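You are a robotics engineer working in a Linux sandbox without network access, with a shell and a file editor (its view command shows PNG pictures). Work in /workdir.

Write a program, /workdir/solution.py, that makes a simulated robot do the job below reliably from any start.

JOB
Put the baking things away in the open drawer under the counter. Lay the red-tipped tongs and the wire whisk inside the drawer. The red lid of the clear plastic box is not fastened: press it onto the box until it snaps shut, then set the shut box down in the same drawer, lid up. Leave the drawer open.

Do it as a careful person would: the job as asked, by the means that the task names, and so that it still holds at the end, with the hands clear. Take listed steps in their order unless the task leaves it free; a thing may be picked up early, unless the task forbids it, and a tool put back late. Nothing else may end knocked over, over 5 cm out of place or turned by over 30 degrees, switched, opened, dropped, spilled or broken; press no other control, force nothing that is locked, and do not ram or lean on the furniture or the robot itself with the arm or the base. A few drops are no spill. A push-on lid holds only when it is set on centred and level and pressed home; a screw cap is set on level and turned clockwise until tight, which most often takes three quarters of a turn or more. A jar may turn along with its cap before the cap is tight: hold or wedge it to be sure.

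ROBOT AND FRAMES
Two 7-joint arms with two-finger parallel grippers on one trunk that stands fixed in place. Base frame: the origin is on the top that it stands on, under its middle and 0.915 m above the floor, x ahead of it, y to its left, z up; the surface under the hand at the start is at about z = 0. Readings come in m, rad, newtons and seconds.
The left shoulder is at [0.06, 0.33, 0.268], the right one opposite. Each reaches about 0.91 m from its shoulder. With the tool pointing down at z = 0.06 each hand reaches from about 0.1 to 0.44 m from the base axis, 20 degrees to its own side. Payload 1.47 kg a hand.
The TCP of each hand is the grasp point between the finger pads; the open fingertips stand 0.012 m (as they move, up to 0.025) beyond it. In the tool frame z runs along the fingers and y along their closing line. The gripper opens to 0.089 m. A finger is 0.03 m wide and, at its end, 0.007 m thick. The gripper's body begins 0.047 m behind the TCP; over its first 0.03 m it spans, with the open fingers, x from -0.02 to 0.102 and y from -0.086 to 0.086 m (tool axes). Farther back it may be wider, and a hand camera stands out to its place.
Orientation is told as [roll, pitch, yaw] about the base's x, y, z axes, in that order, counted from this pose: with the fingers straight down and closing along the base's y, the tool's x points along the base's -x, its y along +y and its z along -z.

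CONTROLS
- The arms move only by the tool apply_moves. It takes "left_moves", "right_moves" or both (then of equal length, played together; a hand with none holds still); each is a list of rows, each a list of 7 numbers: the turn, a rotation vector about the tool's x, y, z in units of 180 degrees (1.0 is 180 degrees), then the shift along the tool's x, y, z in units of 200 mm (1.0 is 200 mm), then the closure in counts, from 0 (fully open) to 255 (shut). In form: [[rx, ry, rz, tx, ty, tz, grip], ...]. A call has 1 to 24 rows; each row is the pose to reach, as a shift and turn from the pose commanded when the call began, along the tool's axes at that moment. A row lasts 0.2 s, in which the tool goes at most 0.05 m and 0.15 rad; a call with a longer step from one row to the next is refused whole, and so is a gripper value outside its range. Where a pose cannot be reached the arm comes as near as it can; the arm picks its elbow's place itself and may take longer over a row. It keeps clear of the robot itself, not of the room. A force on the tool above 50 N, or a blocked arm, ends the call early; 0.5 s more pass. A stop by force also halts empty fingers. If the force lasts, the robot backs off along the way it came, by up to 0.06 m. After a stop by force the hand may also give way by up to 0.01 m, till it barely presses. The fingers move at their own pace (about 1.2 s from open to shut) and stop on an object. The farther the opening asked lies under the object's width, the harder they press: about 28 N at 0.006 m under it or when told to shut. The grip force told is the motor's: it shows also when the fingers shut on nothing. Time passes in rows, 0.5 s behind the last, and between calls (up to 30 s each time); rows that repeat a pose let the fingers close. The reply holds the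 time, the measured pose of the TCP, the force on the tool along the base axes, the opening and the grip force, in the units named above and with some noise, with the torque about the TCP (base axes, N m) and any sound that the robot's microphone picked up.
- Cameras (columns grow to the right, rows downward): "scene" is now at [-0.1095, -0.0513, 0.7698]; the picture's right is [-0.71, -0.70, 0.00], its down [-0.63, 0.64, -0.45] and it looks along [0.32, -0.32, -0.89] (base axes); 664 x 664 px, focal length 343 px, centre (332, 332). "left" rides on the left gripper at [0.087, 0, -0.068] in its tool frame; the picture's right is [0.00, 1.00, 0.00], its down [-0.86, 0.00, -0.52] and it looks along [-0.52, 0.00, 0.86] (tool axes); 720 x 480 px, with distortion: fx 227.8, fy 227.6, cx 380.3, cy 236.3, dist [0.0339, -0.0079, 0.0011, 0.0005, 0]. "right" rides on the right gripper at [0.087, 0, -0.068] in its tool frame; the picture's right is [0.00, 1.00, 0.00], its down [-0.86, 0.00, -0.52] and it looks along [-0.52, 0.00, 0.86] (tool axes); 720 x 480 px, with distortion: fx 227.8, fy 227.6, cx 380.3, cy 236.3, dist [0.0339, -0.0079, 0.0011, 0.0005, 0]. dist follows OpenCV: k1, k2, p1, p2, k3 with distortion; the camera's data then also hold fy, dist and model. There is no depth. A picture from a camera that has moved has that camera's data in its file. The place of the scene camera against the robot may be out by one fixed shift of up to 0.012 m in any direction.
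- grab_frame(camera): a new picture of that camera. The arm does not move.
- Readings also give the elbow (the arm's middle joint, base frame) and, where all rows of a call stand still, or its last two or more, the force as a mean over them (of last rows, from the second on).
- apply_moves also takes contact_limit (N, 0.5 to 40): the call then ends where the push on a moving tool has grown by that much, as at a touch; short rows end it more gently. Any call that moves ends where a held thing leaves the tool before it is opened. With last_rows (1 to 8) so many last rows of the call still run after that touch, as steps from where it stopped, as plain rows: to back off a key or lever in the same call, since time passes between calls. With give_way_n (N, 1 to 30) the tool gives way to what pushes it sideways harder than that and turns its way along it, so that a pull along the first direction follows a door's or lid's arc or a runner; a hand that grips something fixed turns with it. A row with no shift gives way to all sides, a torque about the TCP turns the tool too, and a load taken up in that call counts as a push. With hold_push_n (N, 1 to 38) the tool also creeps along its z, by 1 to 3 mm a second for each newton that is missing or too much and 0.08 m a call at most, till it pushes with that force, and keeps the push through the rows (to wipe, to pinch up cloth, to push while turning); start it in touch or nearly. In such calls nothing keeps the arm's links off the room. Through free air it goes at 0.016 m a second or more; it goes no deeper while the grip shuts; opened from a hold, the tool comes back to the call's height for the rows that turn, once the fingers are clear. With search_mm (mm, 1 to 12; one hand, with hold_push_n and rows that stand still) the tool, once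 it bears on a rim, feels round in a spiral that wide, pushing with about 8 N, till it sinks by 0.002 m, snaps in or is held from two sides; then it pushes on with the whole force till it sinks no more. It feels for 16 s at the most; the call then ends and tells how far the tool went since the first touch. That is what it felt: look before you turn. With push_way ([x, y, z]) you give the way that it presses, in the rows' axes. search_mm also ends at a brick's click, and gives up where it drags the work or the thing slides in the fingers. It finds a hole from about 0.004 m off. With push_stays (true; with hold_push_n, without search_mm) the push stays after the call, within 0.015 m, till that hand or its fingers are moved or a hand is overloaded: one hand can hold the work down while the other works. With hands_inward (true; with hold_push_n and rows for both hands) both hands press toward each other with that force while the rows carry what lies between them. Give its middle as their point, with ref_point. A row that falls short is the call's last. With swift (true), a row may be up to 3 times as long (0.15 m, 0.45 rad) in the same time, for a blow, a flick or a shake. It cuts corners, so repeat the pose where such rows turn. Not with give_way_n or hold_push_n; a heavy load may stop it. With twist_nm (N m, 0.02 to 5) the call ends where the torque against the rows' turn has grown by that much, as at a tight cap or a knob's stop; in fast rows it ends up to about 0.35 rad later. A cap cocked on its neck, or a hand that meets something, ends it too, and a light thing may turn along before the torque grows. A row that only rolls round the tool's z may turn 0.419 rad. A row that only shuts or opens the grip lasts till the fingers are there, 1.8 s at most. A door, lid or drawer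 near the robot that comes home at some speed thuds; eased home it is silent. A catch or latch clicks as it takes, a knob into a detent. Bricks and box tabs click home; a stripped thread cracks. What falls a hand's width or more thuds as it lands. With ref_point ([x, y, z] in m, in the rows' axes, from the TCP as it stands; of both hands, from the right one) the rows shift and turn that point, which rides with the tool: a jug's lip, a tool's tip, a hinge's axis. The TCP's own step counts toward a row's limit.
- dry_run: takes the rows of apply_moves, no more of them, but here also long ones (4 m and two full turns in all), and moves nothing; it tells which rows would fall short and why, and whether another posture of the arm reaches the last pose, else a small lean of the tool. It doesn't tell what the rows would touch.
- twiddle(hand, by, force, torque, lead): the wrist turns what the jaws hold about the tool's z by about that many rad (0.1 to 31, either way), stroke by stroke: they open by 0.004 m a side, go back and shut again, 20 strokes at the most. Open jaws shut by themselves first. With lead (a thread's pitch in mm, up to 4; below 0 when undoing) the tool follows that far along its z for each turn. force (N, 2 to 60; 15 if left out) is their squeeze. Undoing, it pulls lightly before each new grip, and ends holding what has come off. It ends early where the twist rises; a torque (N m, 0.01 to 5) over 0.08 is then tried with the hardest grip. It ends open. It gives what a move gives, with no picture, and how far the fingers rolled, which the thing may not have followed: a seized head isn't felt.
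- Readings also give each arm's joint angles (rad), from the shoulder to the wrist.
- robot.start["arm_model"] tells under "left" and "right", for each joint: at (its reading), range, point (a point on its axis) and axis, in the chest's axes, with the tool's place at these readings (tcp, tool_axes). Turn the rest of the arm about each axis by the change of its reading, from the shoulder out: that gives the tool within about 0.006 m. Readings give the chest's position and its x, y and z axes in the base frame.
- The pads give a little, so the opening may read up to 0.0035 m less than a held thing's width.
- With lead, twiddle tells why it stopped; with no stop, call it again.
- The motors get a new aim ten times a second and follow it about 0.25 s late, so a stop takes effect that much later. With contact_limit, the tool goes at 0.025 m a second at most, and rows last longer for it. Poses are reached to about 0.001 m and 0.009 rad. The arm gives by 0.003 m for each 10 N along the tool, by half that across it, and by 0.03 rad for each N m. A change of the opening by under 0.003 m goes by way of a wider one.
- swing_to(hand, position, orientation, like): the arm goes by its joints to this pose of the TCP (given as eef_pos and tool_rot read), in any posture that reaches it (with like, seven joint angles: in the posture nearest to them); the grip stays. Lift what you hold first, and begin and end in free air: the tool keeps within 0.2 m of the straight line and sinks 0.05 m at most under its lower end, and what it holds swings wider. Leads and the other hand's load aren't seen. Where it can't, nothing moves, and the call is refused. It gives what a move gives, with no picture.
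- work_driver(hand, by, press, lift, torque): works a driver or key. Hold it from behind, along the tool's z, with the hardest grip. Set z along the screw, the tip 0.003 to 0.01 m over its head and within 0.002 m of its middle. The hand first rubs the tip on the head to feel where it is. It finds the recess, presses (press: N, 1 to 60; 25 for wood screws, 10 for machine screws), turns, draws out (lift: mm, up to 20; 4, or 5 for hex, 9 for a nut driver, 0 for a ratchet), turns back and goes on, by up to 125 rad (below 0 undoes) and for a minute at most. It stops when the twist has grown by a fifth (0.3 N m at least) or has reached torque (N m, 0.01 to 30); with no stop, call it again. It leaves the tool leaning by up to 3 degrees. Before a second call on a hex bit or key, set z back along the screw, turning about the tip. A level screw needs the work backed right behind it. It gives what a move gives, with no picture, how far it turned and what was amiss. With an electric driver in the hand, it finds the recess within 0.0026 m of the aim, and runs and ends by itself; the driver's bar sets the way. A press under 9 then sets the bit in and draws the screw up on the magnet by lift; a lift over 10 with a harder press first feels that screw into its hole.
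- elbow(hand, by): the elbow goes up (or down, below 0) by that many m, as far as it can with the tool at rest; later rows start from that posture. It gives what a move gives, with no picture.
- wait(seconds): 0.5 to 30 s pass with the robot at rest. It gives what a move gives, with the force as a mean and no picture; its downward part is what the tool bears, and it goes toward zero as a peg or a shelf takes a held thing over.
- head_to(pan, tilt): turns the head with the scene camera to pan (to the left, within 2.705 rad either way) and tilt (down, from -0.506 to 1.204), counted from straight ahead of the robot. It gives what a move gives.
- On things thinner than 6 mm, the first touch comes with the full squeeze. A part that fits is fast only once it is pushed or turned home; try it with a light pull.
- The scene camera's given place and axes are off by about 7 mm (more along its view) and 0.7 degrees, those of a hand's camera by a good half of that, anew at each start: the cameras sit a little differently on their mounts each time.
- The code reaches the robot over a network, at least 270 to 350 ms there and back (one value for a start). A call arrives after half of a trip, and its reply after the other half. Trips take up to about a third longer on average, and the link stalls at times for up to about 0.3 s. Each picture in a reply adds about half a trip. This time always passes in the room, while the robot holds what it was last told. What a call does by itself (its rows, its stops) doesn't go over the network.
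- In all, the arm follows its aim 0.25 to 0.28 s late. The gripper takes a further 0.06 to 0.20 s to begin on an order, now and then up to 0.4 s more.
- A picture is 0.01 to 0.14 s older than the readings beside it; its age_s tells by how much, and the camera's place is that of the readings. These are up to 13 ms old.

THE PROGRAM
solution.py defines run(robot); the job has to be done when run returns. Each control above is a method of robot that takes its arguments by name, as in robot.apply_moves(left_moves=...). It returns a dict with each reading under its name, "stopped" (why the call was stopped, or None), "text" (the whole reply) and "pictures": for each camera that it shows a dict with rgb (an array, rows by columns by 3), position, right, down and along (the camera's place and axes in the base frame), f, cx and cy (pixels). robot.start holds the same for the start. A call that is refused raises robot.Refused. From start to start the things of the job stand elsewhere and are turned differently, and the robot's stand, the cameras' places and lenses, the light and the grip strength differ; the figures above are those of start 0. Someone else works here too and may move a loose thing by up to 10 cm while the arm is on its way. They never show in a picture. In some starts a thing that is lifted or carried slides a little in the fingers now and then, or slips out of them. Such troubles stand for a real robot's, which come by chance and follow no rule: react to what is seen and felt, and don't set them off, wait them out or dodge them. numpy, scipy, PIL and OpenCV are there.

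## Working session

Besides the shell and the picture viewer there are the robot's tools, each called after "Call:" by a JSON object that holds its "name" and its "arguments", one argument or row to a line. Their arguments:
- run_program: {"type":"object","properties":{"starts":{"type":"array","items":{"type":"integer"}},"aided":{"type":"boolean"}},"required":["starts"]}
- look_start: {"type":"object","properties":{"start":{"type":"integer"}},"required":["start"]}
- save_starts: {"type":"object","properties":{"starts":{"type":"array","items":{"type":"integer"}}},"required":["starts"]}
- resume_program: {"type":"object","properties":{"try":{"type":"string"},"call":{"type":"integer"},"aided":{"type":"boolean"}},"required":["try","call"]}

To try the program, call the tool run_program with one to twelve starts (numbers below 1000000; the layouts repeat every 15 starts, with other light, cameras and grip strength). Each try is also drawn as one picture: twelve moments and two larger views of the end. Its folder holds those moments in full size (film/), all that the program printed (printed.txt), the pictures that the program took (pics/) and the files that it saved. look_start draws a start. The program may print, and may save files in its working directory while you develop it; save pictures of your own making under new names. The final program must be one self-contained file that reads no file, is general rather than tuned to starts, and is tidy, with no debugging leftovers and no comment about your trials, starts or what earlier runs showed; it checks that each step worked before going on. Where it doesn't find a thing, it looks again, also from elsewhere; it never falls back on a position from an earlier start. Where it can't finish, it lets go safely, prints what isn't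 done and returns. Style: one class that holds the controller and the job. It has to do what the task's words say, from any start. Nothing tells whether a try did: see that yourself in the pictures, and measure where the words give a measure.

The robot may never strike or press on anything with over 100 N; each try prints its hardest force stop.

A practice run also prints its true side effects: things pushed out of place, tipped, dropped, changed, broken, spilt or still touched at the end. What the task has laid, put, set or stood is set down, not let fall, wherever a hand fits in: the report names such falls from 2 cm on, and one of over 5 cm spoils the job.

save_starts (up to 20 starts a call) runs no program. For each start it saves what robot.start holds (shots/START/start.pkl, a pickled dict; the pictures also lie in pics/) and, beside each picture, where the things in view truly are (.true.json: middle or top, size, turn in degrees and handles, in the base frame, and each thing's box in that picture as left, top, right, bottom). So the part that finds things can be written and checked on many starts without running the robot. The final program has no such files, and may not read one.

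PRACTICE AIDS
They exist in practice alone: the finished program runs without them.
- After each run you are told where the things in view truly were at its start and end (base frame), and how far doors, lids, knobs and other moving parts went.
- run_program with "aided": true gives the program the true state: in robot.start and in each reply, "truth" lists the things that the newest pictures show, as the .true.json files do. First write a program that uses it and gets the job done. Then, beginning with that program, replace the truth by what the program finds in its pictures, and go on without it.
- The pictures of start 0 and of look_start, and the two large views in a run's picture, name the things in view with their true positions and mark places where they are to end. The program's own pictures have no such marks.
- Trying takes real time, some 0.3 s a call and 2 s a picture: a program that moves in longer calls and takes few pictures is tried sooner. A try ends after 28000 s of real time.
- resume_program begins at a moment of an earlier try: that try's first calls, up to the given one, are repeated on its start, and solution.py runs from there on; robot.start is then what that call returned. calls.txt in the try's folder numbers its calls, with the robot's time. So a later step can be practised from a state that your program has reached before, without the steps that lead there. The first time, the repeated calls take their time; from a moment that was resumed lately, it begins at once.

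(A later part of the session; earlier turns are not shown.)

```bash
cd /workdir; ls; ls dev runs; wc -l dev/main.py; cat dev/main.py
```

```text
dev
pics
runs
shots
solution.py
start0
dev:
base.py
e1.py
e2.py
e3.py
e4.py
e5.py
e6.py
main.py
mont.py
off.py

runs:
002_start0
003_start0
004_start0
005_start0
006_start0
006_start1
006_start10
006_start14
006_start4
006_start5
006_start6
006_start8
007_start2
586 dev/main.py
"""Lays the tongs and the whisk in the open drawer, shuts the food box and sets it beside them.

The right arm does the work and finds everything with its hand camera. A thing's pose is
(x, y, z of what it lies on, heading); the tool's pose is a 4 x 4 matrix in the base frame.
"""
from itertools import product
from types import SimpleNamespace

import cv2
import numpy as np
from scipy.ndimage import map_coordinates
from scipy.optimize import least_squares, minimize
from scipy.spatial.transform import Rotation

DEG = np.pi / 180
UP = np.array([0.0, 0.0, 1.0])
FINGERS_DOWN = np.diag([-1.0, 1.0, -1.0])
FULL_OPENING = 0.089

# Overview poses of the tool that together cover the arm's reach: x, y, z, heading, lean.
OVERVIEWS = ((0.08, -0.70, 0.40, 0, 8), (0.20, -0.70, 0.36, 180, 0), (0.55, -0.40, 0.34, 180, 0),
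             (0.30, -0.05, 0.30, 180, 0), (0.35, -0.75, 0.30, 130, 0), (0.35, 0.10, 0.28, 200, 0))

# The drawer's build, with heights from the counter top.
DRAWER_HALF_WIDTH, DRAWER_WALL = 0.2055, 0.012
FLOOR_Z, RIM_Z, FRONT_Z = -0.156, -0.078, -0.045

# The box is wider than the hand opens at its lid, so it is held from one end, below the lid.
LID_HALF_LENGTH, LID_HALF_WIDTH, LID_CORNER = 0.085, 0.049, 0.027
LID_LOW_Z, LID_TOP_Z, LID_DISH_Z = 0.052, 0.068, 0.065
BOX_GRIP_WIDTH = 0.079
BOX_HEADING = -45 * DEG


def frame(x=0.0, y=0.0, z=0.0, heading=0.0):
    c, s = np.cos(heading), np.sin(heading)
    return np.array([[c, -s, 0, x], [s, c, 0, y], [0, 0, 1, z], [0, 0, 0, 1]])


def tool_pose(position, heading, lean=0.0, sway=0.0):
    """The wrist leans towards the heading, away from the camera's side, and sways across it."""
    pose = frame(*position)
    pose[:3, :3] = Rotation.from_euler("ZXY", [heading, sway, lean]).as_matrix() @ FINGERS_DOWN
    return pose


def shifted(pose, by):
    return frame(*by) @ pose


def transform(pose, points):
    return np.asarray(points) @ pose[:3, :3].T + pose[:3, 3]


def rotation_between(a, b):
    return Rotation.from_matrix(a[:3, :3].T @ b[:3, :3]).as_rotvec()


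def wrap(angle, period=2 * np.pi):
    return (angle + period / 2) % period - period / 2


def ramp(values, low, high):
    return np.clip((values - low) / (high - low), 0, 1)


def beads(*knots):
    """A part of a thing as a row of discs (along, across, radius, height) through the knots."""
    knots = np.array(knots, float)
    along = np.linspace(knots[0, 0], knots[-1, 0], int(np.ptp(knots[:, 0]) / 0.005) + 2)
    return np.stack([np.interp(along, knots[:, 0], column) for column in knots.T], axis=1)


def tongs_arms(start, end):
    return np.vstack([beads(*[(s, side * (0.0198 + 0.105 * s), 0.005, 0.03) for s in (start, end)])
                      for side in (-1, 1)])


TONGS_RED = np.vstack([tongs_arms(-0.108, 0.029), tongs_arms(0.081, 0.129), [(-0.135, 0, 0.008, 0.03)]])
WHISK_HANDLE = beads((-0.128, 0, 0.0105, 0.025), (-0.03, 0, 0.0105, 0.03))
WHISK_WIRES = beads((-0.015, 0, 0.005, 0.03), (0.02, 0, 0.012, 0.035), (0.05, 0, 0.02, 0.045),
                    (0.09, 0, 0.027, 0.054), (0.118, 0, 0.026, 0.054))

# holds: (place along the thing, opening for it, reluctance); level: height of its outline.
TONGS = SimpleNamespace(
    name="tongs", shape=tongs_arms(-0.135, 0.129), level=0.015, sure=0.3,
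    holds=((-0.025, 0.068, 0), (-0.055, 0.062, 0.6), (0.005, 0.074, 0.6), (-0.085, 0.056, 2), (0.04, 0.082, 2.5)))
WHISK = SimpleNamespace(
    name="whisk", shape=np.vstack([WHISK_HANDLE, WHISK_WIRES]), level=0.015, sure=0.2,
    holds=((-0.055, 0.05, 0), (-0.04, 0.05, 0.4), (-0.08, 0.05, 0.5), (-0.11, 0.05, 2), (0.09, 0.08, 5)))
BOX = SimpleNamespace(name="box", shape=beads((-0.04, 0, 0.052, 0.07), (0.04, 0, 0.052, 0.07)))


class PutAway:
    """The controller of the arms and the job that it does."""

    def __init__(self, robot):
        self.robot = robot
        self.readings = dict(robot.start)
        self.sounds = []
        self.aim = self.tool
        self.closure = 0
        model, chest = robot.start["arm_model"]["right"], np.array(robot.start["chest position"])
        self.arm = SimpleNamespace(
            at=np.array(model["at"]), limits=np.array(model["range"]).T, axes=np.array(model["axis"]),
            points=model["point"] + chest, tool=frame(*(model["tcp"] + chest)))
        self.arm.tool[:3, :3] = np.array(model["tool_axes"]).T
        self.shoulder = self.arm.points[0]
        self.mount = transform(np.linalg.inv(self.tool), robot.start["pictures"]["right"]["position"])
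        self.overviews = []
        self.drawer = None      # frame at the middle of the drawer's front wall, x pointing out
        self.edge = None        # x of the counter's edge in that frame
        self.poses = {}         # where each thing was last seen
        self.lid_shut = False

    # ---------------------------------------------------------------- controller

    @property
    def tool(self):
        pose = frame(*self.readings["right_eef_pos"])
        pose[:3, :3] = Rotation.from_euler("xyz", self.readings["right_tool_rot"]).as_matrix() @ FINGERS_DOWN
        return pose

    @property
    def opening(self):
        return self.readings["right_grip_width"]

    @property
    def joints(self):
        return np.array(self.readings["right_joint angles"])

    def call(self, control, **arguments):
        reply = getattr(self.robot, control)(**arguments)
        self.readings.update(reply)
        self.sounds += [line for line in reply["text"].splitlines() if line.startswith("heard")]
        return reply

    def rows(self, path):
        back = np.linalg.inv(self.aim)
        return [[*map(float, rotation_between(self.aim, pose) / np.pi),
                 *map(float, (back @ pose)[:3, 3] / 0.2), self.closure] for pose in path]

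    def follow(self, path, **options):
        """Moves the right hand through the poses. Returns why it ended early, or None."""
        for first in range(0, len(path), 20):
            part = path[first:first + 20]
            stopped = self.call("apply_moves", right_moves=self.rows(part), **options)["stopped"]
            here = self.tool
            off = np.linalg.norm(here[:3, 3] - part[-1][:3, 3]) > 0.008
            off |= np.linalg.norm(rotation_between(here, part[-1])) > 0.05
            if stopped or off or "hold_push_n" in options:
                nearest = min(part, key=lambda pose: np.linalg.norm(rotation_between(here, pose)))
                if np.linalg.norm(rotation_between(here, nearest)) < 0.02:
                    here[:3, :3] = nearest[:3, :3]
                self.aim = here
            else:
                self.aim = part[-1]
            if stopped or off:
                return stopped or "fell short"
        return None

    @staticmethod
    def line(start, end, step=0.04):
        turn, shift = rotation_between(start, end), end[:3, 3] - start[:3, 3]
        count = int(max(np.linalg.norm(shift) / step, np.linalg.norm(turn) / 0.13)) + 1
        path = []
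        for share in np.arange(1, count + 1) / count:
            pose = shifted(start, share * shift)
            pose[:3, :3] = start[:3, :3] @ Rotation.from_rotvec(share * turn).as_matrix()
            path.append(pose)
        return path

    @staticmethod
    def carry_path(waypoints, hold, step=0.025):
        """The tool's poses that take a thing, held at hold, through its waypoints."""
        path = []
        for a, b in zip(waypoints, waypoints[1:]):
            turn = abs(b[3] - a[3])
            way = np.linalg.norm(b[:3] - a[:3]) + turn * np.linalg.norm(hold[:2, 3])
            count = int(max(way / step, turn / 0.11)) + 1
            path += [frame(*(a + (b - a) * k / count)) @ hold for k in range(1, count + 1)]
        return path

    def move(self, pose, step=0.04, **options):
        return self.follow(self.line(self.aim, pose, step), **options)

    def feel(self, pose, force):
        """Goes slowly towards the pose and stops at a touch."""
        return self.move(pose, step=0.01, contact_limit=force)

    def set_opening(self, width):
        self.closure = int(np.clip(round(255 * (1 - width / FULL_OPENING)), 0, 255))
        self.follow([self.aim] * 3)

    def swing(self, pose):
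        """Takes the empty hand to a pose in free air, with the elbow up."""
        self.rise()
        bearing = self.bearing(pose[:3, 3])
        roll = wrap(bearing - np.arctan2(pose[1, 0], pose[0, 0]))
        like = self.solve(pose, np.array([bearing, 0, 0, 2.0, 0, 1.2, roll]), steps=60)[0]
        angles = Rotation.from_matrix(pose[:3, :3] @ FINGERS_DOWN).as_euler("xyz")
        try:
            stopped = self.call("swing_to", hand="right", position=pose[:3, 3].tolist(),
                                orientation=angles.tolist(), like=like.tolist())["stopped"]
        except self.robot.Refused:
            return False
        self.aim = self.tool if stopped else pose
        return not stopped

    def rise(self):
        """Brings the hand up into free air, away from the arm's own base."""
        height = self.aim[2, 3]
        if height < -0.01:
            self.move(shifted(self.aim, UP * (0.03 - height)))
        if height < 0.15:
            out = self.aim[:3, 3] - self.shoulder
            out[2] = 0
            out *= max(0.27 / np.linalg.norm(out) - 1, 0)
            self.move(shifted(self.aim, out + UP * (0.16 - self.aim[2, 3])))

    def park_left_arm(self):
        position = [self.shoulder[0] + 0.38, -self.shoulder[1] + 0.05, 0.32]
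        self.call("swing_to", hand="left", position=position, orientation=[0.0, 0.0, 1.0],
                  like=[-0.1, -0.2, 0.0, 2.0, 0.0, 1.3, -2.3])

    # ---------------------------------------------------------------- the arm and the room

    def bearing(self, point):
        return np.arctan2(point[1] - self.shoulder[1], point[0] - self.shoulder[0])

    def radius(self, points):
        return np.linalg.norm(np.asarray(points)[..., :2] - self.shoulder[:2], axis=-1)

    def forward(self, joints):
        """The tool's pose, and a point on each joint's axis with its direction."""
        turns = Rotation.from_rotvec(self.arm.axes * (joints - self.arm.at)[:, None]).as_matrix()
        pose, link, points, axes = np.eye(4), np.eye(4), [], []
        for turn, point, axis in zip(turns, self.arm.points, self.arm.axes):
            points.append(transform(pose, point))
            axes.append(pose[:3, :3] @ axis)
            link[:3, :3], link[:3, 3] = turn, point - turn @ point
            pose = pose @ link
        return pose @ self.arm.tool, np.array(points), np.array(axes)

    def solve(self, pose, joints, steps=6):
        """Joint angles near the given ones for the pose, whether they reach it, and the joints' places."""
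        for _ in range(steps):
            tool, points, axes = self.forward(joints)
            error = np.r_[pose[:3, 3] - tool[:3, 3], 0.3 * tool[:3, :3] @ rotation_between(tool, pose)]
            if np.linalg.norm(error) < 0.002:
                return joints, True, points
            jacobian = np.r_[np.cross(axes, tool[:3, 3] - points).T, 0.3 * axes.T]
            change = jacobian.T @ np.linalg.solve(jacobian @ jacobian.T + 1e-4 * np.eye(6), error)
            change /= max(1, np.abs(change).max() / 0.3)
            joints = np.clip(joints + change, self.arm.limits[0] + 0.04, self.arm.limits[1] - 0.04)
        return joints, False, points

    def trace(self, path, joints):
        """The joint angles after the path; None if it is out of reach or takes the arm too near the room."""
        for pose in path:
            joints, reached, points = self.solve(pose, joints)
            elbow, wrist = points[3], points[5]
            under_cupboards = self.behind_edge(np.array([elbow, wrist])).max() > 0.42
            if not reached or under_cupboards or wrist[2] - 0.065 < self.ground(wrist[None], 0.06)[0]:
                return None
        return joints

    def reachable(self, path):
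        """Asks the robot itself, which also knows its own body."""
        picks = np.unique(np.linspace(0, len(path) - 1, 24).round().astype(int))
        try:
            reply = self.robot.dry_run(right_moves=self.rows([path[i] for i in picks]))
        except self.robot.Refused:
            return False
        return "fall short" not in reply["text"]

    @staticmethod
    def finger_reach(opening):
        """How far the fingertips stand beyond the TCP."""
        return np.sqrt(0.055 ** 2 - (opening / 2 - 0.009) ** 2) - 0.030

    def hand_parts(self, opening):
        """Points on the hand in the tool's frame: two fingers, two knuckles, then the rest."""
        half, tip = opening / 2, self.finger_reach(opening)

        def block(xs, ys, zs):
            return np.array(list(product(xs, ys, zs)))

        fingers = [block((-0.015, 0.015), (s * half, s * (half + 0.009)), (tip, tip - 0.02, tip - 0.04)) for s in (-1, 1)]
        knuckles = [block((-0.018, 0.018), (s * (half + 0.004), s * (half + 0.042)), (tip - 0.045, tip - 0.07)) for s in (-1, 1)]
        palm = block((-0.02, 0.02), (-0.05, 0, 0.05), (-0.047, -0.1))
        wrist = [(0.04 * np.cos(a), 0.045 * np.sin(a), z)
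                 for a in np.arange(8) * np.pi / 4 for z in (-0.09, -0.14, -0.19, -0.24, -0.28)]
        camera = block((0.06, 0.102), (-0.018, 0.018), (-0.055, -0.09))
        return fingers + knuckles + [np.vstack([palm, wrist, camera])]

    def in_drawer_frame(self, points):
        return transform(np.linalg.inv(self.drawer), points)

    def behind_edge(self, points):
        return self.edge - self.in_drawer_frame(points)[..., 0]

    def room_in_drawer(self, points):
        """Distance of the points from the drawer's walls and from the counter's edge above it."""
        out, across = np.moveaxis(self.in_drawer_frame(points)[..., :2], -1, 0)
        return np.minimum(np.minimum(-out, out - self.edge), DRAWER_HALF_WIDTH - np.abs(across))

    def ground(self, points, margin):
        """The height of the furniture within the margin around each point."""
        height = np.where(self.in_drawer_frame(points)[..., 0] > -margin, FRONT_Z, RIM_Z)
        height = np.where(self.room_in_drawer(points) > margin, FLOOR_Z, height)
        return np.where(self.behind_edge(points) > -margin, 0.0, height)

    @staticmethod
    def outline(thing, pose, every=3):
        """The thing's discs in the base frame: centres at its top, and radii."""
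        shape = np.vstack([thing.shape[::every], thing.shape[-1:]])
        return transform(frame(*pose), shape[:, [0, 1, 3]]), shape[:, 2]

    def others(self, thing):
        return [self.outline(other, self.poses[other.name]) for other in (TONGS, WHISK, BOX)
                if other is not thing and other.name in self.poses]
< truncated lines 357-367 >
....maximum(apart, points[:, None, 2] - tops[:, 2]).min())
        return gap

    def clutter(self, points):
        """The share of the points over the counter that no picture shows to be in free air."""
        unsure = (self.behind_edge(points) > 0.05) & (points[:, 2] < 0.25) & (self.radius(points) > 0.2)
        things = np.vstack([tops for tops, _ in self.others(None)])
        for view in self.overviews:
            eye = self.eye(view)
            behind = eye + (points - eye) * (eye[2] / np.maximum(eye[2] - points[:, 2], 0.01))[:, None]
            known = np.linalg.norm(behind[:, None, :2] - things[:, :2], axis=2).min(axis=1) < 0.06
            bare = self.sample(view.bare, self.project(view, points)) > 0.9
            unsure &= ~(bare | known | (self.behind_edge(behind) < 0.02))
        return unsure.mean()

    # ---------------------------------------------------------------- pictures

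    def picture(self):
        shot = self.call("grab_frame", camera="right")["pictures"]["right"]
        view = SimpleNamespace(
            rgb=shot["rgb"].astype(np.float32), tool=self.tool, opening=self.opening,
            axes=np.array([shot["right"], shot["down"], shot["along"]]).T, dist=np.array(shot["dist"]),
            focal=np.array([shot["f"], shot["fy"]]), centre=np.array([shot["cx"], shot["cy"]]))
        red, green, blue = np.moveaxis(cv2.GaussianBlur(view.rgb, (0, 0), 0.7), 2, 0)
        total = red + green + blue + 30
        view.red = ramp(np.minimum(red - 2 * green + blue, red - blue) / total, 0.12, 0.22)
        view.pale = 1 - ramp(np.abs(red - blue) / (red + blue + 20), 0.24, 0.36)
        view.clear = self.unhidden(view)
        light = total / np.median(total[(view.pale > 0.5) & (view.clear > 0)])
        view.black = 1 - ramp(light, 0.36, 0.5)
        tint = (red - blue) / total
        like_counter = np.abs(tint - np.median(tint[(view.pale > 0.5) & (view.clear > 0)])) < 0.05
        view.bare = cv2.erode((like_counter & (light > 0.5)) * view.clear, np.ones((5, 5)))
        return view

    def unhidden(self, view):
        """1 where the hand itself does not hide the room."""
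        clear = np.ones(view.rgb.shape[:2], np.float32)
        parts = self.hand_parts(view.opening)
        for side in (0, 1):
            for points in (parts[side], np.vstack([parts[side][2::3], parts[side + 2]])):
                pixels = self.project(view, transform(view.tool, points))
                cv2.fillConvexPoly(clear, cv2.convexHull(pixels.astype(np.int32)), 0)
        clear[int(self.project(view, transform(view.tool, [0.026, 0, -0.047]))[1]):] = 0
        return cv2.erode(clear, np.ones((15, 15)))

    def eye(self, view):
        return transform(view.tool, self.mount)

    def project(self, view, points):
        seen = (points - self.eye(view)) @ view.axes
        flat = seen[..., :2] / np.maximum(seen[..., 2:], 1e-3)
        square = np.minimum((flat ** 2).sum(axis=-1, keepdims=True), 4.5)
        k1, k2, p1, p2, k3 = view.dist
        skew = np.array([p2, p1])
        flat = flat * (1 + square * (k1 + square * (k2 + square * k3)) + 2 * (flat @ skew)[..., None]) + square * skew
        return np.clip(flat * view.focal + view.centre, -2000, 2000)

    @staticmethod
    def sample(image, pixels):
        return map_coordinates(image, [pixels[..., 1], pixels[..., 0]], order=1)

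    def flatten(self, view, centre, reach, cell):
        """A level square of the room: its points, and a function that lays an image's values on it."""
        steps = np.arange(-int(reach / cell), int(reach / cell) + 1) * cell
        x, y = np.meshgrid(steps, steps)
        points = np.stack([x, y, 0 * x], axis=-1) + centre
        pixels = self.project(view, points).astype(np.float32)
        return points, lambda image: cv2.remap(image, pixels, None, cv2.INTER_LINEAR)

    def calibrate_camera(self, views):
        """Corrects the camera's place on the hand from the outline of the open fingers."""
        strokes = (((-0.013, 0, -0.0215), (-0.013, 0, 0.0085)), ((-0.011, 0, 0.0103), (0.011, 0, 0.0109)),
                   ((0.0135, 0.003, 0.0119), (0.0135, 0.007, 0.0119)), ((0.0135, 0.008, 0.01), (0.0135, 0.008, -0.0015)))
        edges = []
        for view, side, (start, end) in product(views, (-1, 1), strokes):
            points = (np.linspace(start, end, 10) + [0, view.opening / 2, 0]) * [1, side, 1]
            first, last = self.project(view, transform(view.tool, points[[0, -1]]))
            along = (last - first) * side / np.linalg.norm(last - first)
            light = np.sqrt(np.minimum(view.rgb.max(axis=2) / np.percentile(view.rgb, 85), 1))
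            edges.append((view, cv2.GaussianBlur(light, (0, 0), 0.8), points, np.array([along[1], -along[0]])))

        def contrast(errors, span):
            total = 0
            for view, light, points, outward in edges:
                pixels = self.project(view, transform(view.tool, points - errors[:, None]))
                total += (self.sample(light, pixels + span * outward) - self.sample(light, pixels - span * outward)).mean(axis=1)
            return total

        grid = np.array(list(product(np.arange(-0.018, 0.019, 0.002), repeat=3)))
        error = grid[contrast(grid, 4).argmax()]
        for span in (3, 1.2):
            simplex = error + np.vstack([np.zeros(3), 0.001 * np.eye(3)])
            error = minimize(lambda e: -contrast(e[None], span)[0], error, method="Nelder-Mead",
                             options={"initial_simplex": simplex}).x
        self.mount = self.mount + error
        for view in views:
            view.clear = self.unhidden(view)

    def find_drawer(self, view, centre, reach, cell):
        """The frame of the drawer's front wall and a score, from its pale rim against the wooden floor."""
        points, lay = self.flatten(view, np.array([*centre[:2], RIM_Z]), reach + 0.4, cell)
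        wood = lay((1 - view.pale) * view.clear)
        pale = lay(view.pale * view.clear * (1 - view.black))
        steps = np.arange(-int(0.38 / cell), int(0.38 / cell) + 1) * cell
        x, y = np.meshgrid(steps, steps)
        best = (None, -1)
        for heading in np.arange(-8, 8.1, 1) * DEG:
            out, across = x * np.cos(heading) + y * np.sin(heading), y * np.cos(heading) - x * np.sin(heading)
            beyond = np.maximum(out, np.abs(across) - DRAWER_HALF_WIDTH) - DRAWER_WALL
            score = 0
            for image, side in ((wood, 1), (pale, -1)):
                band = ramp(side * beyond, -cell / 2, cell / 2) * (side * beyond < 0.02) * (out > -0.3)
                score = score + cv2.filter2D(image, -1, band / band.sum(), borderType=cv2.BORDER_CONSTANT) / 2
            at = np.unravel_index(score.argmax(), score.shape)
            if score[at] > best[1]:
                best = (frame(*points[at][:2], 0, heading), score[at])
        return best

    def find_edge(self, view):
        """Where the pale counter ends over the floor, as x in the drawer's frame, and a score."""
        out = np.arange(-0.7, -0.15, 0.001)
        points = np.stack(np.meshgrid(out, np.arange(-0.55, 0.3, 0.01), 0.0, indexing="ij"), axis=-1)[:, :, 0]
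        pixels = self.project(view, transform(self.drawer, points))
        pale, wood = (self.sample(image * view.clear, pixels) for image in (view.pale, 1 - view.pale))
        step = np.maximum((pale - wood)[:-8] - (pale - wood)[8:], 0).mean(axis=1) / 2
        return out[step.argmax() + 4], step.max()

    @staticmethod
    def stencil(shape, near, far, cell):
        """Weights for the mean over the band that lies near to far outside a thing's discs."""
        steps = np.arange(-int(0.19 / cell), int(0.19 / cell) + 1) * cell
        x, y = np.meshgrid(steps, steps)
        apart = np.min([np.hypot(x - s, y - v) - radius for s, v, radius, _ in shape], axis=0)
        band = ramp(apart, near - cell / 2, near + cell / 2) * (1 - ramp(apart, far - cell / 2, far + cell / 2))
        return (band / band.sum()).astype(np.float32)

    def match(self, view, thing, centre, reach, cell, headings):
        """The best pose of a utensil that lies at the centre's height within reach of it, and its score."""
        fine = 0.001 if cell < 0.003 else cell / 3
        points, lay = self.flatten(view, centre + UP * thing.level, reach + 0.19, fine)
        clear = lay(view.clear) > 0.99
        every = round(cell / fine)

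        def coarse(image):
            return cv2.blur((image * clear).astype(np.float32), (every, every))[::every, ::every]

        points = points[::every, ::every]
        allowed = np.abs(points - centre)[..., :2].max(axis=-1) <= reach
        allowed &= self.behind_edge(points) > -0.01 if centre[2] == 0 else self.room_in_drawer(points) > -0.03
        red, visible = coarse(lay(view.red)), coarse(1)
        stencils = {"around": self.stencil(thing.shape, 0.012, 0.026, cell)}
        if thing is TONGS:
            stencils["red"] = self.stencil(TONGS_RED, -1, 0, cell)
        else:
            stencils.update(handle=self.stencil(WHISK_HANDLE, -1, 0.003, cell), wires=self.stencil(WHISK_WIRES, -1, 0.002, cell))
            grey = cv2.GaussianBlur(np.log(lay(view.rgb).mean(axis=2) + 10), (0, 0), 0.001 / fine)
            slope_y, slope_x = np.gradient(grey, fine)
            slope = np.hypot(slope_x, slope_y) + 1e-6
            strength = ramp(slope, 4, 16) * (cv2.erode(clear.astype(np.uint8), np.ones((7, 7))) > 0)
            strength *= 1 - cv2.dilate(lay(view.red), np.ones((11, 11)))
            lines_x = coarse(strength * (slope_y ** 2 - slope_x ** 2) / slope ** 2)
            lines_xy = coarse(strength * -2 * slope_x * slope_y / slope ** 2)
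            busy, solid = coarse(strength), coarse(lay(view.black)) + red
        best = (None, -1)
        for heading in headings:
            middle = (len(stencils["around"]) - 1) / 2
            turn = cv2.getRotationMatrix2D((middle, middle), -heading / DEG, 1)

            def mean(image, part):
                weights = cv2.warpAffine(stencils[part], turn, stencils[part].shape)
                return cv2.filter2D(image, -1, weights, borderType=cv2.BORDER_CONSTANT)

            if thing is TONGS:
                score = mean(red, "red") / np.maximum(mean(visible, "red"), 0.7) - 2 * mean(red, "around")
            else:
                lines = lines_x * float(np.cos(2 * heading)) + lines_xy * float(np.sin(2 * heading))
                handle, wires = mean(lines, "handle"), mean(lines - solid, "wires")
                score = np.sqrt(np.maximum(handle, 0) * np.maximum(wires, 0)) - 0.7 * mean(busy, "around")
            score = np.where(allowed, score, -1)
            at = np.unravel_index(score.argmax(), score.shape)
            if score[at] > best[1]:
                best = (np.array([*points[at][:2], centre[2], heading]), score[at])
        return best

    def refine(self, view, thing, pose):
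        """Looks for a utensil close to the pose; None if it is not there."""
        pose, score = self.match(view, thing, pose[:3], 0.015, 0.002, pose[3] + np.arange(-6, 6.1, 1) * DEG)
        return pose if score > thing.sure else None

    def find_utensil(self, view, thing):
        """The utensil's pose on the counter or in the drawer, or None."""
        areas = ((self.shoulder * [1, 1, 0] + [0, -0.25, 0], 0.55),
                 (transform(self.drawer, [self.edge / 2, 0, FLOOR_Z]), 0.25))
        pose, score = max((self.match(view, thing, centre, reach, 0.005, np.arange(0, 360, 4) * DEG)
                           for centre, reach in areas), key=lambda found: found[1])
        return self.refine(view, thing, pose) if score > 0.7 * thing.sure else None

    @staticmethod
    def lid_points():
        """Points of the lid's hull in the box's frame, with the tabs that hang from its ends."""
        angles = (np.arange(40) + 0.5) * np.pi / 20
        ring = np.stack([np.cos(angles), np.sin(angles)], axis=1)
        corners = np.sign(ring) * [LID_HALF_LENGTH - LID_CORNER, LID_HALF_WIDTH - LID_CORNER]
        rims = [np.c_[corners + ring * (LID_CORNER - inset), np.full(40, z)]
                for inset, z in ((0, LID_LOW_Z), (0, LID_TOP_Z - 0.005), (0.005, LID_TOP_Z))]
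        tabs = list(product((-LID_HALF_LENGTH - 0.002, LID_HALF_LENGTH + 0.002), (-0.025, 0.025), (0.045, 0.062)))
        return np.vstack(rims + [tabs])

    def red_patches(self, view):
        """The outlines of the solid red patches in a picture, largest first."""
        mask = cv2.morphologyEx((view.red > 0.5).astype(np.uint8), cv2.MORPH_OPEN, np.ones((5, 5)))
        contours = cv2.findContours(mask, cv2.RETR_EXTERNAL, cv2.CHAIN_APPROX_NONE)[0]
        return [c[:, 0] for c in sorted(contours, key=cv2.contourArea, reverse=True)[:4] if cv2.contourArea(c) > 300]

    def fit_lid(self, view, patch, placing, guess):
        """Fits the lid's outline to a red patch. placing turns the unknowns into the box's frame.

        Returns the unknowns and the misfit in metres.
        """
        angles = np.arange(48) * np.pi / 24
        ways = np.array([np.cos(angles), np.sin(angles)])
        extent, lid = (patch @ ways).max(axis=0) + 0.5, self.lid_points()

        def misfit(unknowns):
            return (self.project(view, transform(placing(unknowns), lid)) @ ways).max(axis=0) - extent

        fit = least_squares(misfit, guess, loss="soft_l1", x_scale="jac")
        distance = np.linalg.norm(transform(placing(fit.x), [0, 0, LID_TOP_Z]) - self.eye(view))
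        return fit.x, np.abs(fit.fun).mean() * distance / view.focal[0]

    def find_box(self, view):
        """The pose of the box, lid up, on the counter or in the drawer, or None."""
        matrix = np.array([[view.focal[0], 0, view.centre[0]], [0, view.focal[1], view.centre[1]], [0, 0, 1]])
        eye, found = self.eye(view), []
        for patch, z in product(self.red_patches(view), (0.0, FLOOR_Z)):
            flat = cv2.undistortPoints(patch[:, None].astype(np.float32), matrix, view.dist)[:, 0]
            rays = np.c_[flat, np.ones(len(flat))] @ view.axes.T
            if rays[:, 2].max() > -0.1 or cv2.contourArea(patch) < 0.8 * cv2.contourArea(cv2.convexHull(patch)):
                continue
            level = eye + rays * ((z + LID_DISH_Z - eye[2]) / rays[:, 2:])
            middle, (length, width), angle = cv2.minAreaRect(level[:, :2].astype(np.float32))
            guess = [*middle, (angle + 90 * (width > length)) * DEG]
            (x, y, heading), misfit = self.fit_lid(view, patch, lambda u: frame(u[0], u[1], z, u[2]), guess)
            point = np.array([x, y, z])
            if misfit < 0.004 and (self.behind_edge(point) > -0.01 if z == 0 else self.room_in_drawer(point) > 0):
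                found.append((misfit, np.array([x, y, z, heading])))
        return min(found, key=lambda entry: entry[0])[1] if found else None

    def find(self, view, thing):
        pose = self.find_box(view) if thing is BOX else self.find_utensil(view, thing)
        if pose is not None:
            self.poses[thing.name] = pose
        return pose
```

```bash
cd /workdir; cat dev/off.py; cat /tmp/t.py; cat dev/mont.py; cat dev/e6.py
```

```text
import pickle, time, sys, types
exec(open('/workdir/dev/main.py').read())
np.set_printoptions(precision=4,suppress=True,linewidth=170)
class Fake:
    Refused=Exception
    def __init__(s,start): s.start=start
    def grab_frame(s,camera): return {**s.pc['state'],'text':'','pictures':{'right':s.pc}}
def load(job,path):
    job.robot.pc=pickle.load(open(path,'rb')); v=job.picture(); v.truth={t['name']:t for t in job.robot.pc['state'].get('truth',[])}; return v
def err(pose,t,thing):
    if pose is None: return 'None'
    a=t['yaw']*DEG; c=np.array(t['centre'][:2])
    d=frame(0,0,0,-a)[:2,:2]@(pose[:2]-c)
    if thing is TONGS: d[1]+=0.015
    return f"({d[0]*1000:.1f},{d[1]*1000:.1f},{wrap(pose[3]-a,np.pi if thing is BOX else 2*np.pi)/DEG:.1f},z{pose[2]:.2f})"
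exec(open('/workdir/dev/off.py').read())
for s in (0,1,4,5,6,8,10,14):
    job=PutAway(Fake(pickle.load(open(f'/workdir/shots/{s}/start.pkl','rb'))))
    d=f'/workdir/runs/006_start{s}/'
    t0=time.time()
    V=[load(job,d+n+'.pkl') for n in ('survey','survey2','drawer')]
    job.calibrate_camera(V); t1=time.time()
    T={}; [T.update(v.truth) for v in V]
    dr,sc=job.find_drawer(V[2],[0.6,-0.4],0.3,0.006)
    dr,sc=job.find_drawer(V[2],dr[:3,3],0.02,0.002); job.drawer=dr
    job.edge,es=job.find_edge(V[0]); t2=time.time()
    top=T['narrow cupboard drawer inside']['top']
    print(s,'mount',job.mount,'drawer err',dr[:2,3]-[top[0]+0.243,top[1]],round(np.arctan2(dr[1,0],dr[0,0])/DEG,1),round(sc,2),'edge',round(job.edge,4),round(es,2),f't {t1-t0:.1f} {t2-t1:.1f}')
    for th in (TONGS,WHISK):
        out=[]
        for v in V+[load(job,d+th.name+'.pkl')]:
            t0=time.time(); p=job.find_utensil(v,th); dt=time.time()-t0
            sc=job.match(v,th,p[:3],0.004,0.002,[p[3]])[1] if p is not None else 0
            out.append(err(p,T[th.name],th)+f'{sc:.2f}')
        print('   ',th.name,*out,f'{dt:.1f}s')
    print('    box',*[err(job.find_box(v),T['lid'],BOX) for v in [V[2]]+[load(job,d+n+'.pkl') for n in ('box','box2')]])
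import sys, glob
from PIL import Image
# usage: mont.py cols scale files...
cols=int(sys.argv[1]); k=float(sys.argv[2]); fs=sys.argv[3:]
ims=[Image.open(f).convert('RGB') for f in fs]
w=int(max(i.size[0] for i in ims)*k); h=int(max(i.size[1] for i in ims)*k)
M=Image.new('RGB',(w*cols,h*((len(ims)+cols-1)//cols)))
for i,im in enumerate(ims): M.paste(im.resize((int(im.size[0]*k),int(im.size[1]*k)),Image.LANCZOS),((i%cols)*w,(i//cols)*h))
M.save('/tmp/m.png')
def run(robot):
    c = Ctl(robot)
    c.go('left', [0.4, 0.3, 0.28], deg(0, 0, 0))
    B = np.array([0.06, -0.33, 0]); phi = np.radians(-60)
    er = np.array([np.cos(phi), np.sin(phi), 0]); et = np.array([-er[1], er[0], 0])
    swing(c, 'right', B + 0.32 * er + [0, 0, 0.15], deg(0, 0, 120), [phi, 0, 0, 2.2, 0, 1.0, 0])
    c.go('right', c.pose('right')[0], grip=110, hold=2)
    why = {}
    def test(r, lean_dir, beta, gamma, camside):
        # object axis along lean_dir (angle from radial); wrist leans along it by beta, and outward across it by gamma
        a = phi + np.radians(lean_dir)
        yaw = np.degrees(a) + (0 if camside > 0 else 180)
        u = np.array([np.cos(a), np.sin(a), 0]); v = np.array([-u[1], u[0], 0])
        sg = 1 if v @ er > 0 else -1
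        R = Rot.from_rotvec(-u * np.radians(gamma) * sg).as_matrix() @ Rot.from_rotvec(v * np.radians(beta)).as_matrix() @ deg(0, 0, yaw)
        g = B + r * er + [0, 0, 0.025]
        mid = deg(0, 0, np.degrees(phi) + (180 + ((yaw - np.degrees(phi)) % 360)) / 2)
        rows = c.rows('right', B + 0.32 * er + [0, 0, 0.15], mid, 110, n=1) + c.rows('right', B + 0.32 * er + [0, 0, 0.15], R, 110, n=1) + c.rows('right', g - 0.08 * R[:, 2], R, 110, n=1) + c.rows('right', g, R, 110, n=1)
        try: t = robot.dry_run(right_moves=[[float(x) for x in w] for w in rows])['text']
        except robot.Refused as e: t = 'REF ' + str(e)
        if t.startswith('every'): return '.'
        key = ''.join(ch for ch in t if not ch.isdigit())
        why.setdefault(key, (chr(97 + len(why)), t))
        return why[key][0]
    for lean, beta, gamma, cs in [(20, 0, 0, 1), (20, 0, 0, -1), (90, 0, 0, 1), (20, 15, 0, 1), (20, 15, 0, -1), (20, 30, 0, 1), (0, 30, 0, 1), (-20, 30, 0, 1), (50, 30, 0, 1), (50, 42, 0, 1), (-50, 30, 0, 1), (90, 30, 0, 1), (90, 42, 0, 1), (-90, 42, 0, 1), (90, 0, 15, 1), (90, 0, 25, 1), (90, 30, 15, 1), (-90, 30, 15, 1), (90, 42, 15, 1), (-90, 42, 15, 1)]:
        print(lean, beta, gamma, cs, ''.join(test(r, lean, beta, gamma, cs) for r in (0.24, 0.22, 0.2, 0.18, 0.16, 0.145, 0.13, 0.115, 0.1)))
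    for k, t in why.values(): print(k, t[:420])
```

```bash
cd /workdir; sed -n 318,345p dev/main.py; python3 dev/mont.py 3 0.62 runs/006_start0/survey.png runs/006_start0/survey2.png runs/006_start0/drawer.png runs/006_start0/tongs.png runs/006_start0/whisk.png runs/006_start0/box.png runs/006_start14/survey.png runs/006_start14/tongs.png runs/006_start14/whisk.png
```

```text
        return transform(frame(*pose), shape[:, [0, 1, 3]]), shape[:, 2]

    def others(self, thing):
        return [self.outline(other, self.poses[other.name]) for other in (TONGS, WHISK, BOX)
                if other is not thing and other.name in self.poses]

    def hand_gap(self, pose, opening, thing):
        """The least sideways gap of the hand from the furniture, the arm's base and the other things."""
        points = transform(pose, np.vstack(self.hand_parts(opening)))
        gap = self.radius(points).min() - 0.062
        for margin in (0.02, 0.015, 0.01, 0.005, 0.0):
            if (points[:, 2] < self.ground(points, margin)).any():
                gap = min(gap, margin - 0.005)
        for tops, radii in self.others(thing):
            apart = np.linalg.norm(points[:, None, :2] - tops[:, :2], axis=2) - radii
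            gap = min(gap, np.maximum(apart, points[:, None, 2] - tops[:, 2]).min())
        return gap

    def clutter(self, points):
        """The share of the points over the counter that no picture shows to be in free air."""
        unsure = (self.behind_edge(points) > 0.05) & (points[:, 2] < 0.25) & (self.radius(points) > 0.2)
        things = np.vstack([tops for tops, _ in self.others(None)])
        for view in self.overviews:
            eye = self.eye(view)
            behind = eye + (points - eye) * (eye[2] / np.maximum(eye[2] - points[:, 2], 0.01))[:, None]
            known = np.linalg.norm(behind[:, None, :2] - things[:, :2], axis=2).min(axis=1) < 0.06
            bare = self.sample(view.bare, self.project(view, points)) > 0.9
            unsure &= ~(bare | known | (self.behind_edge(behind) < 0.02))
```

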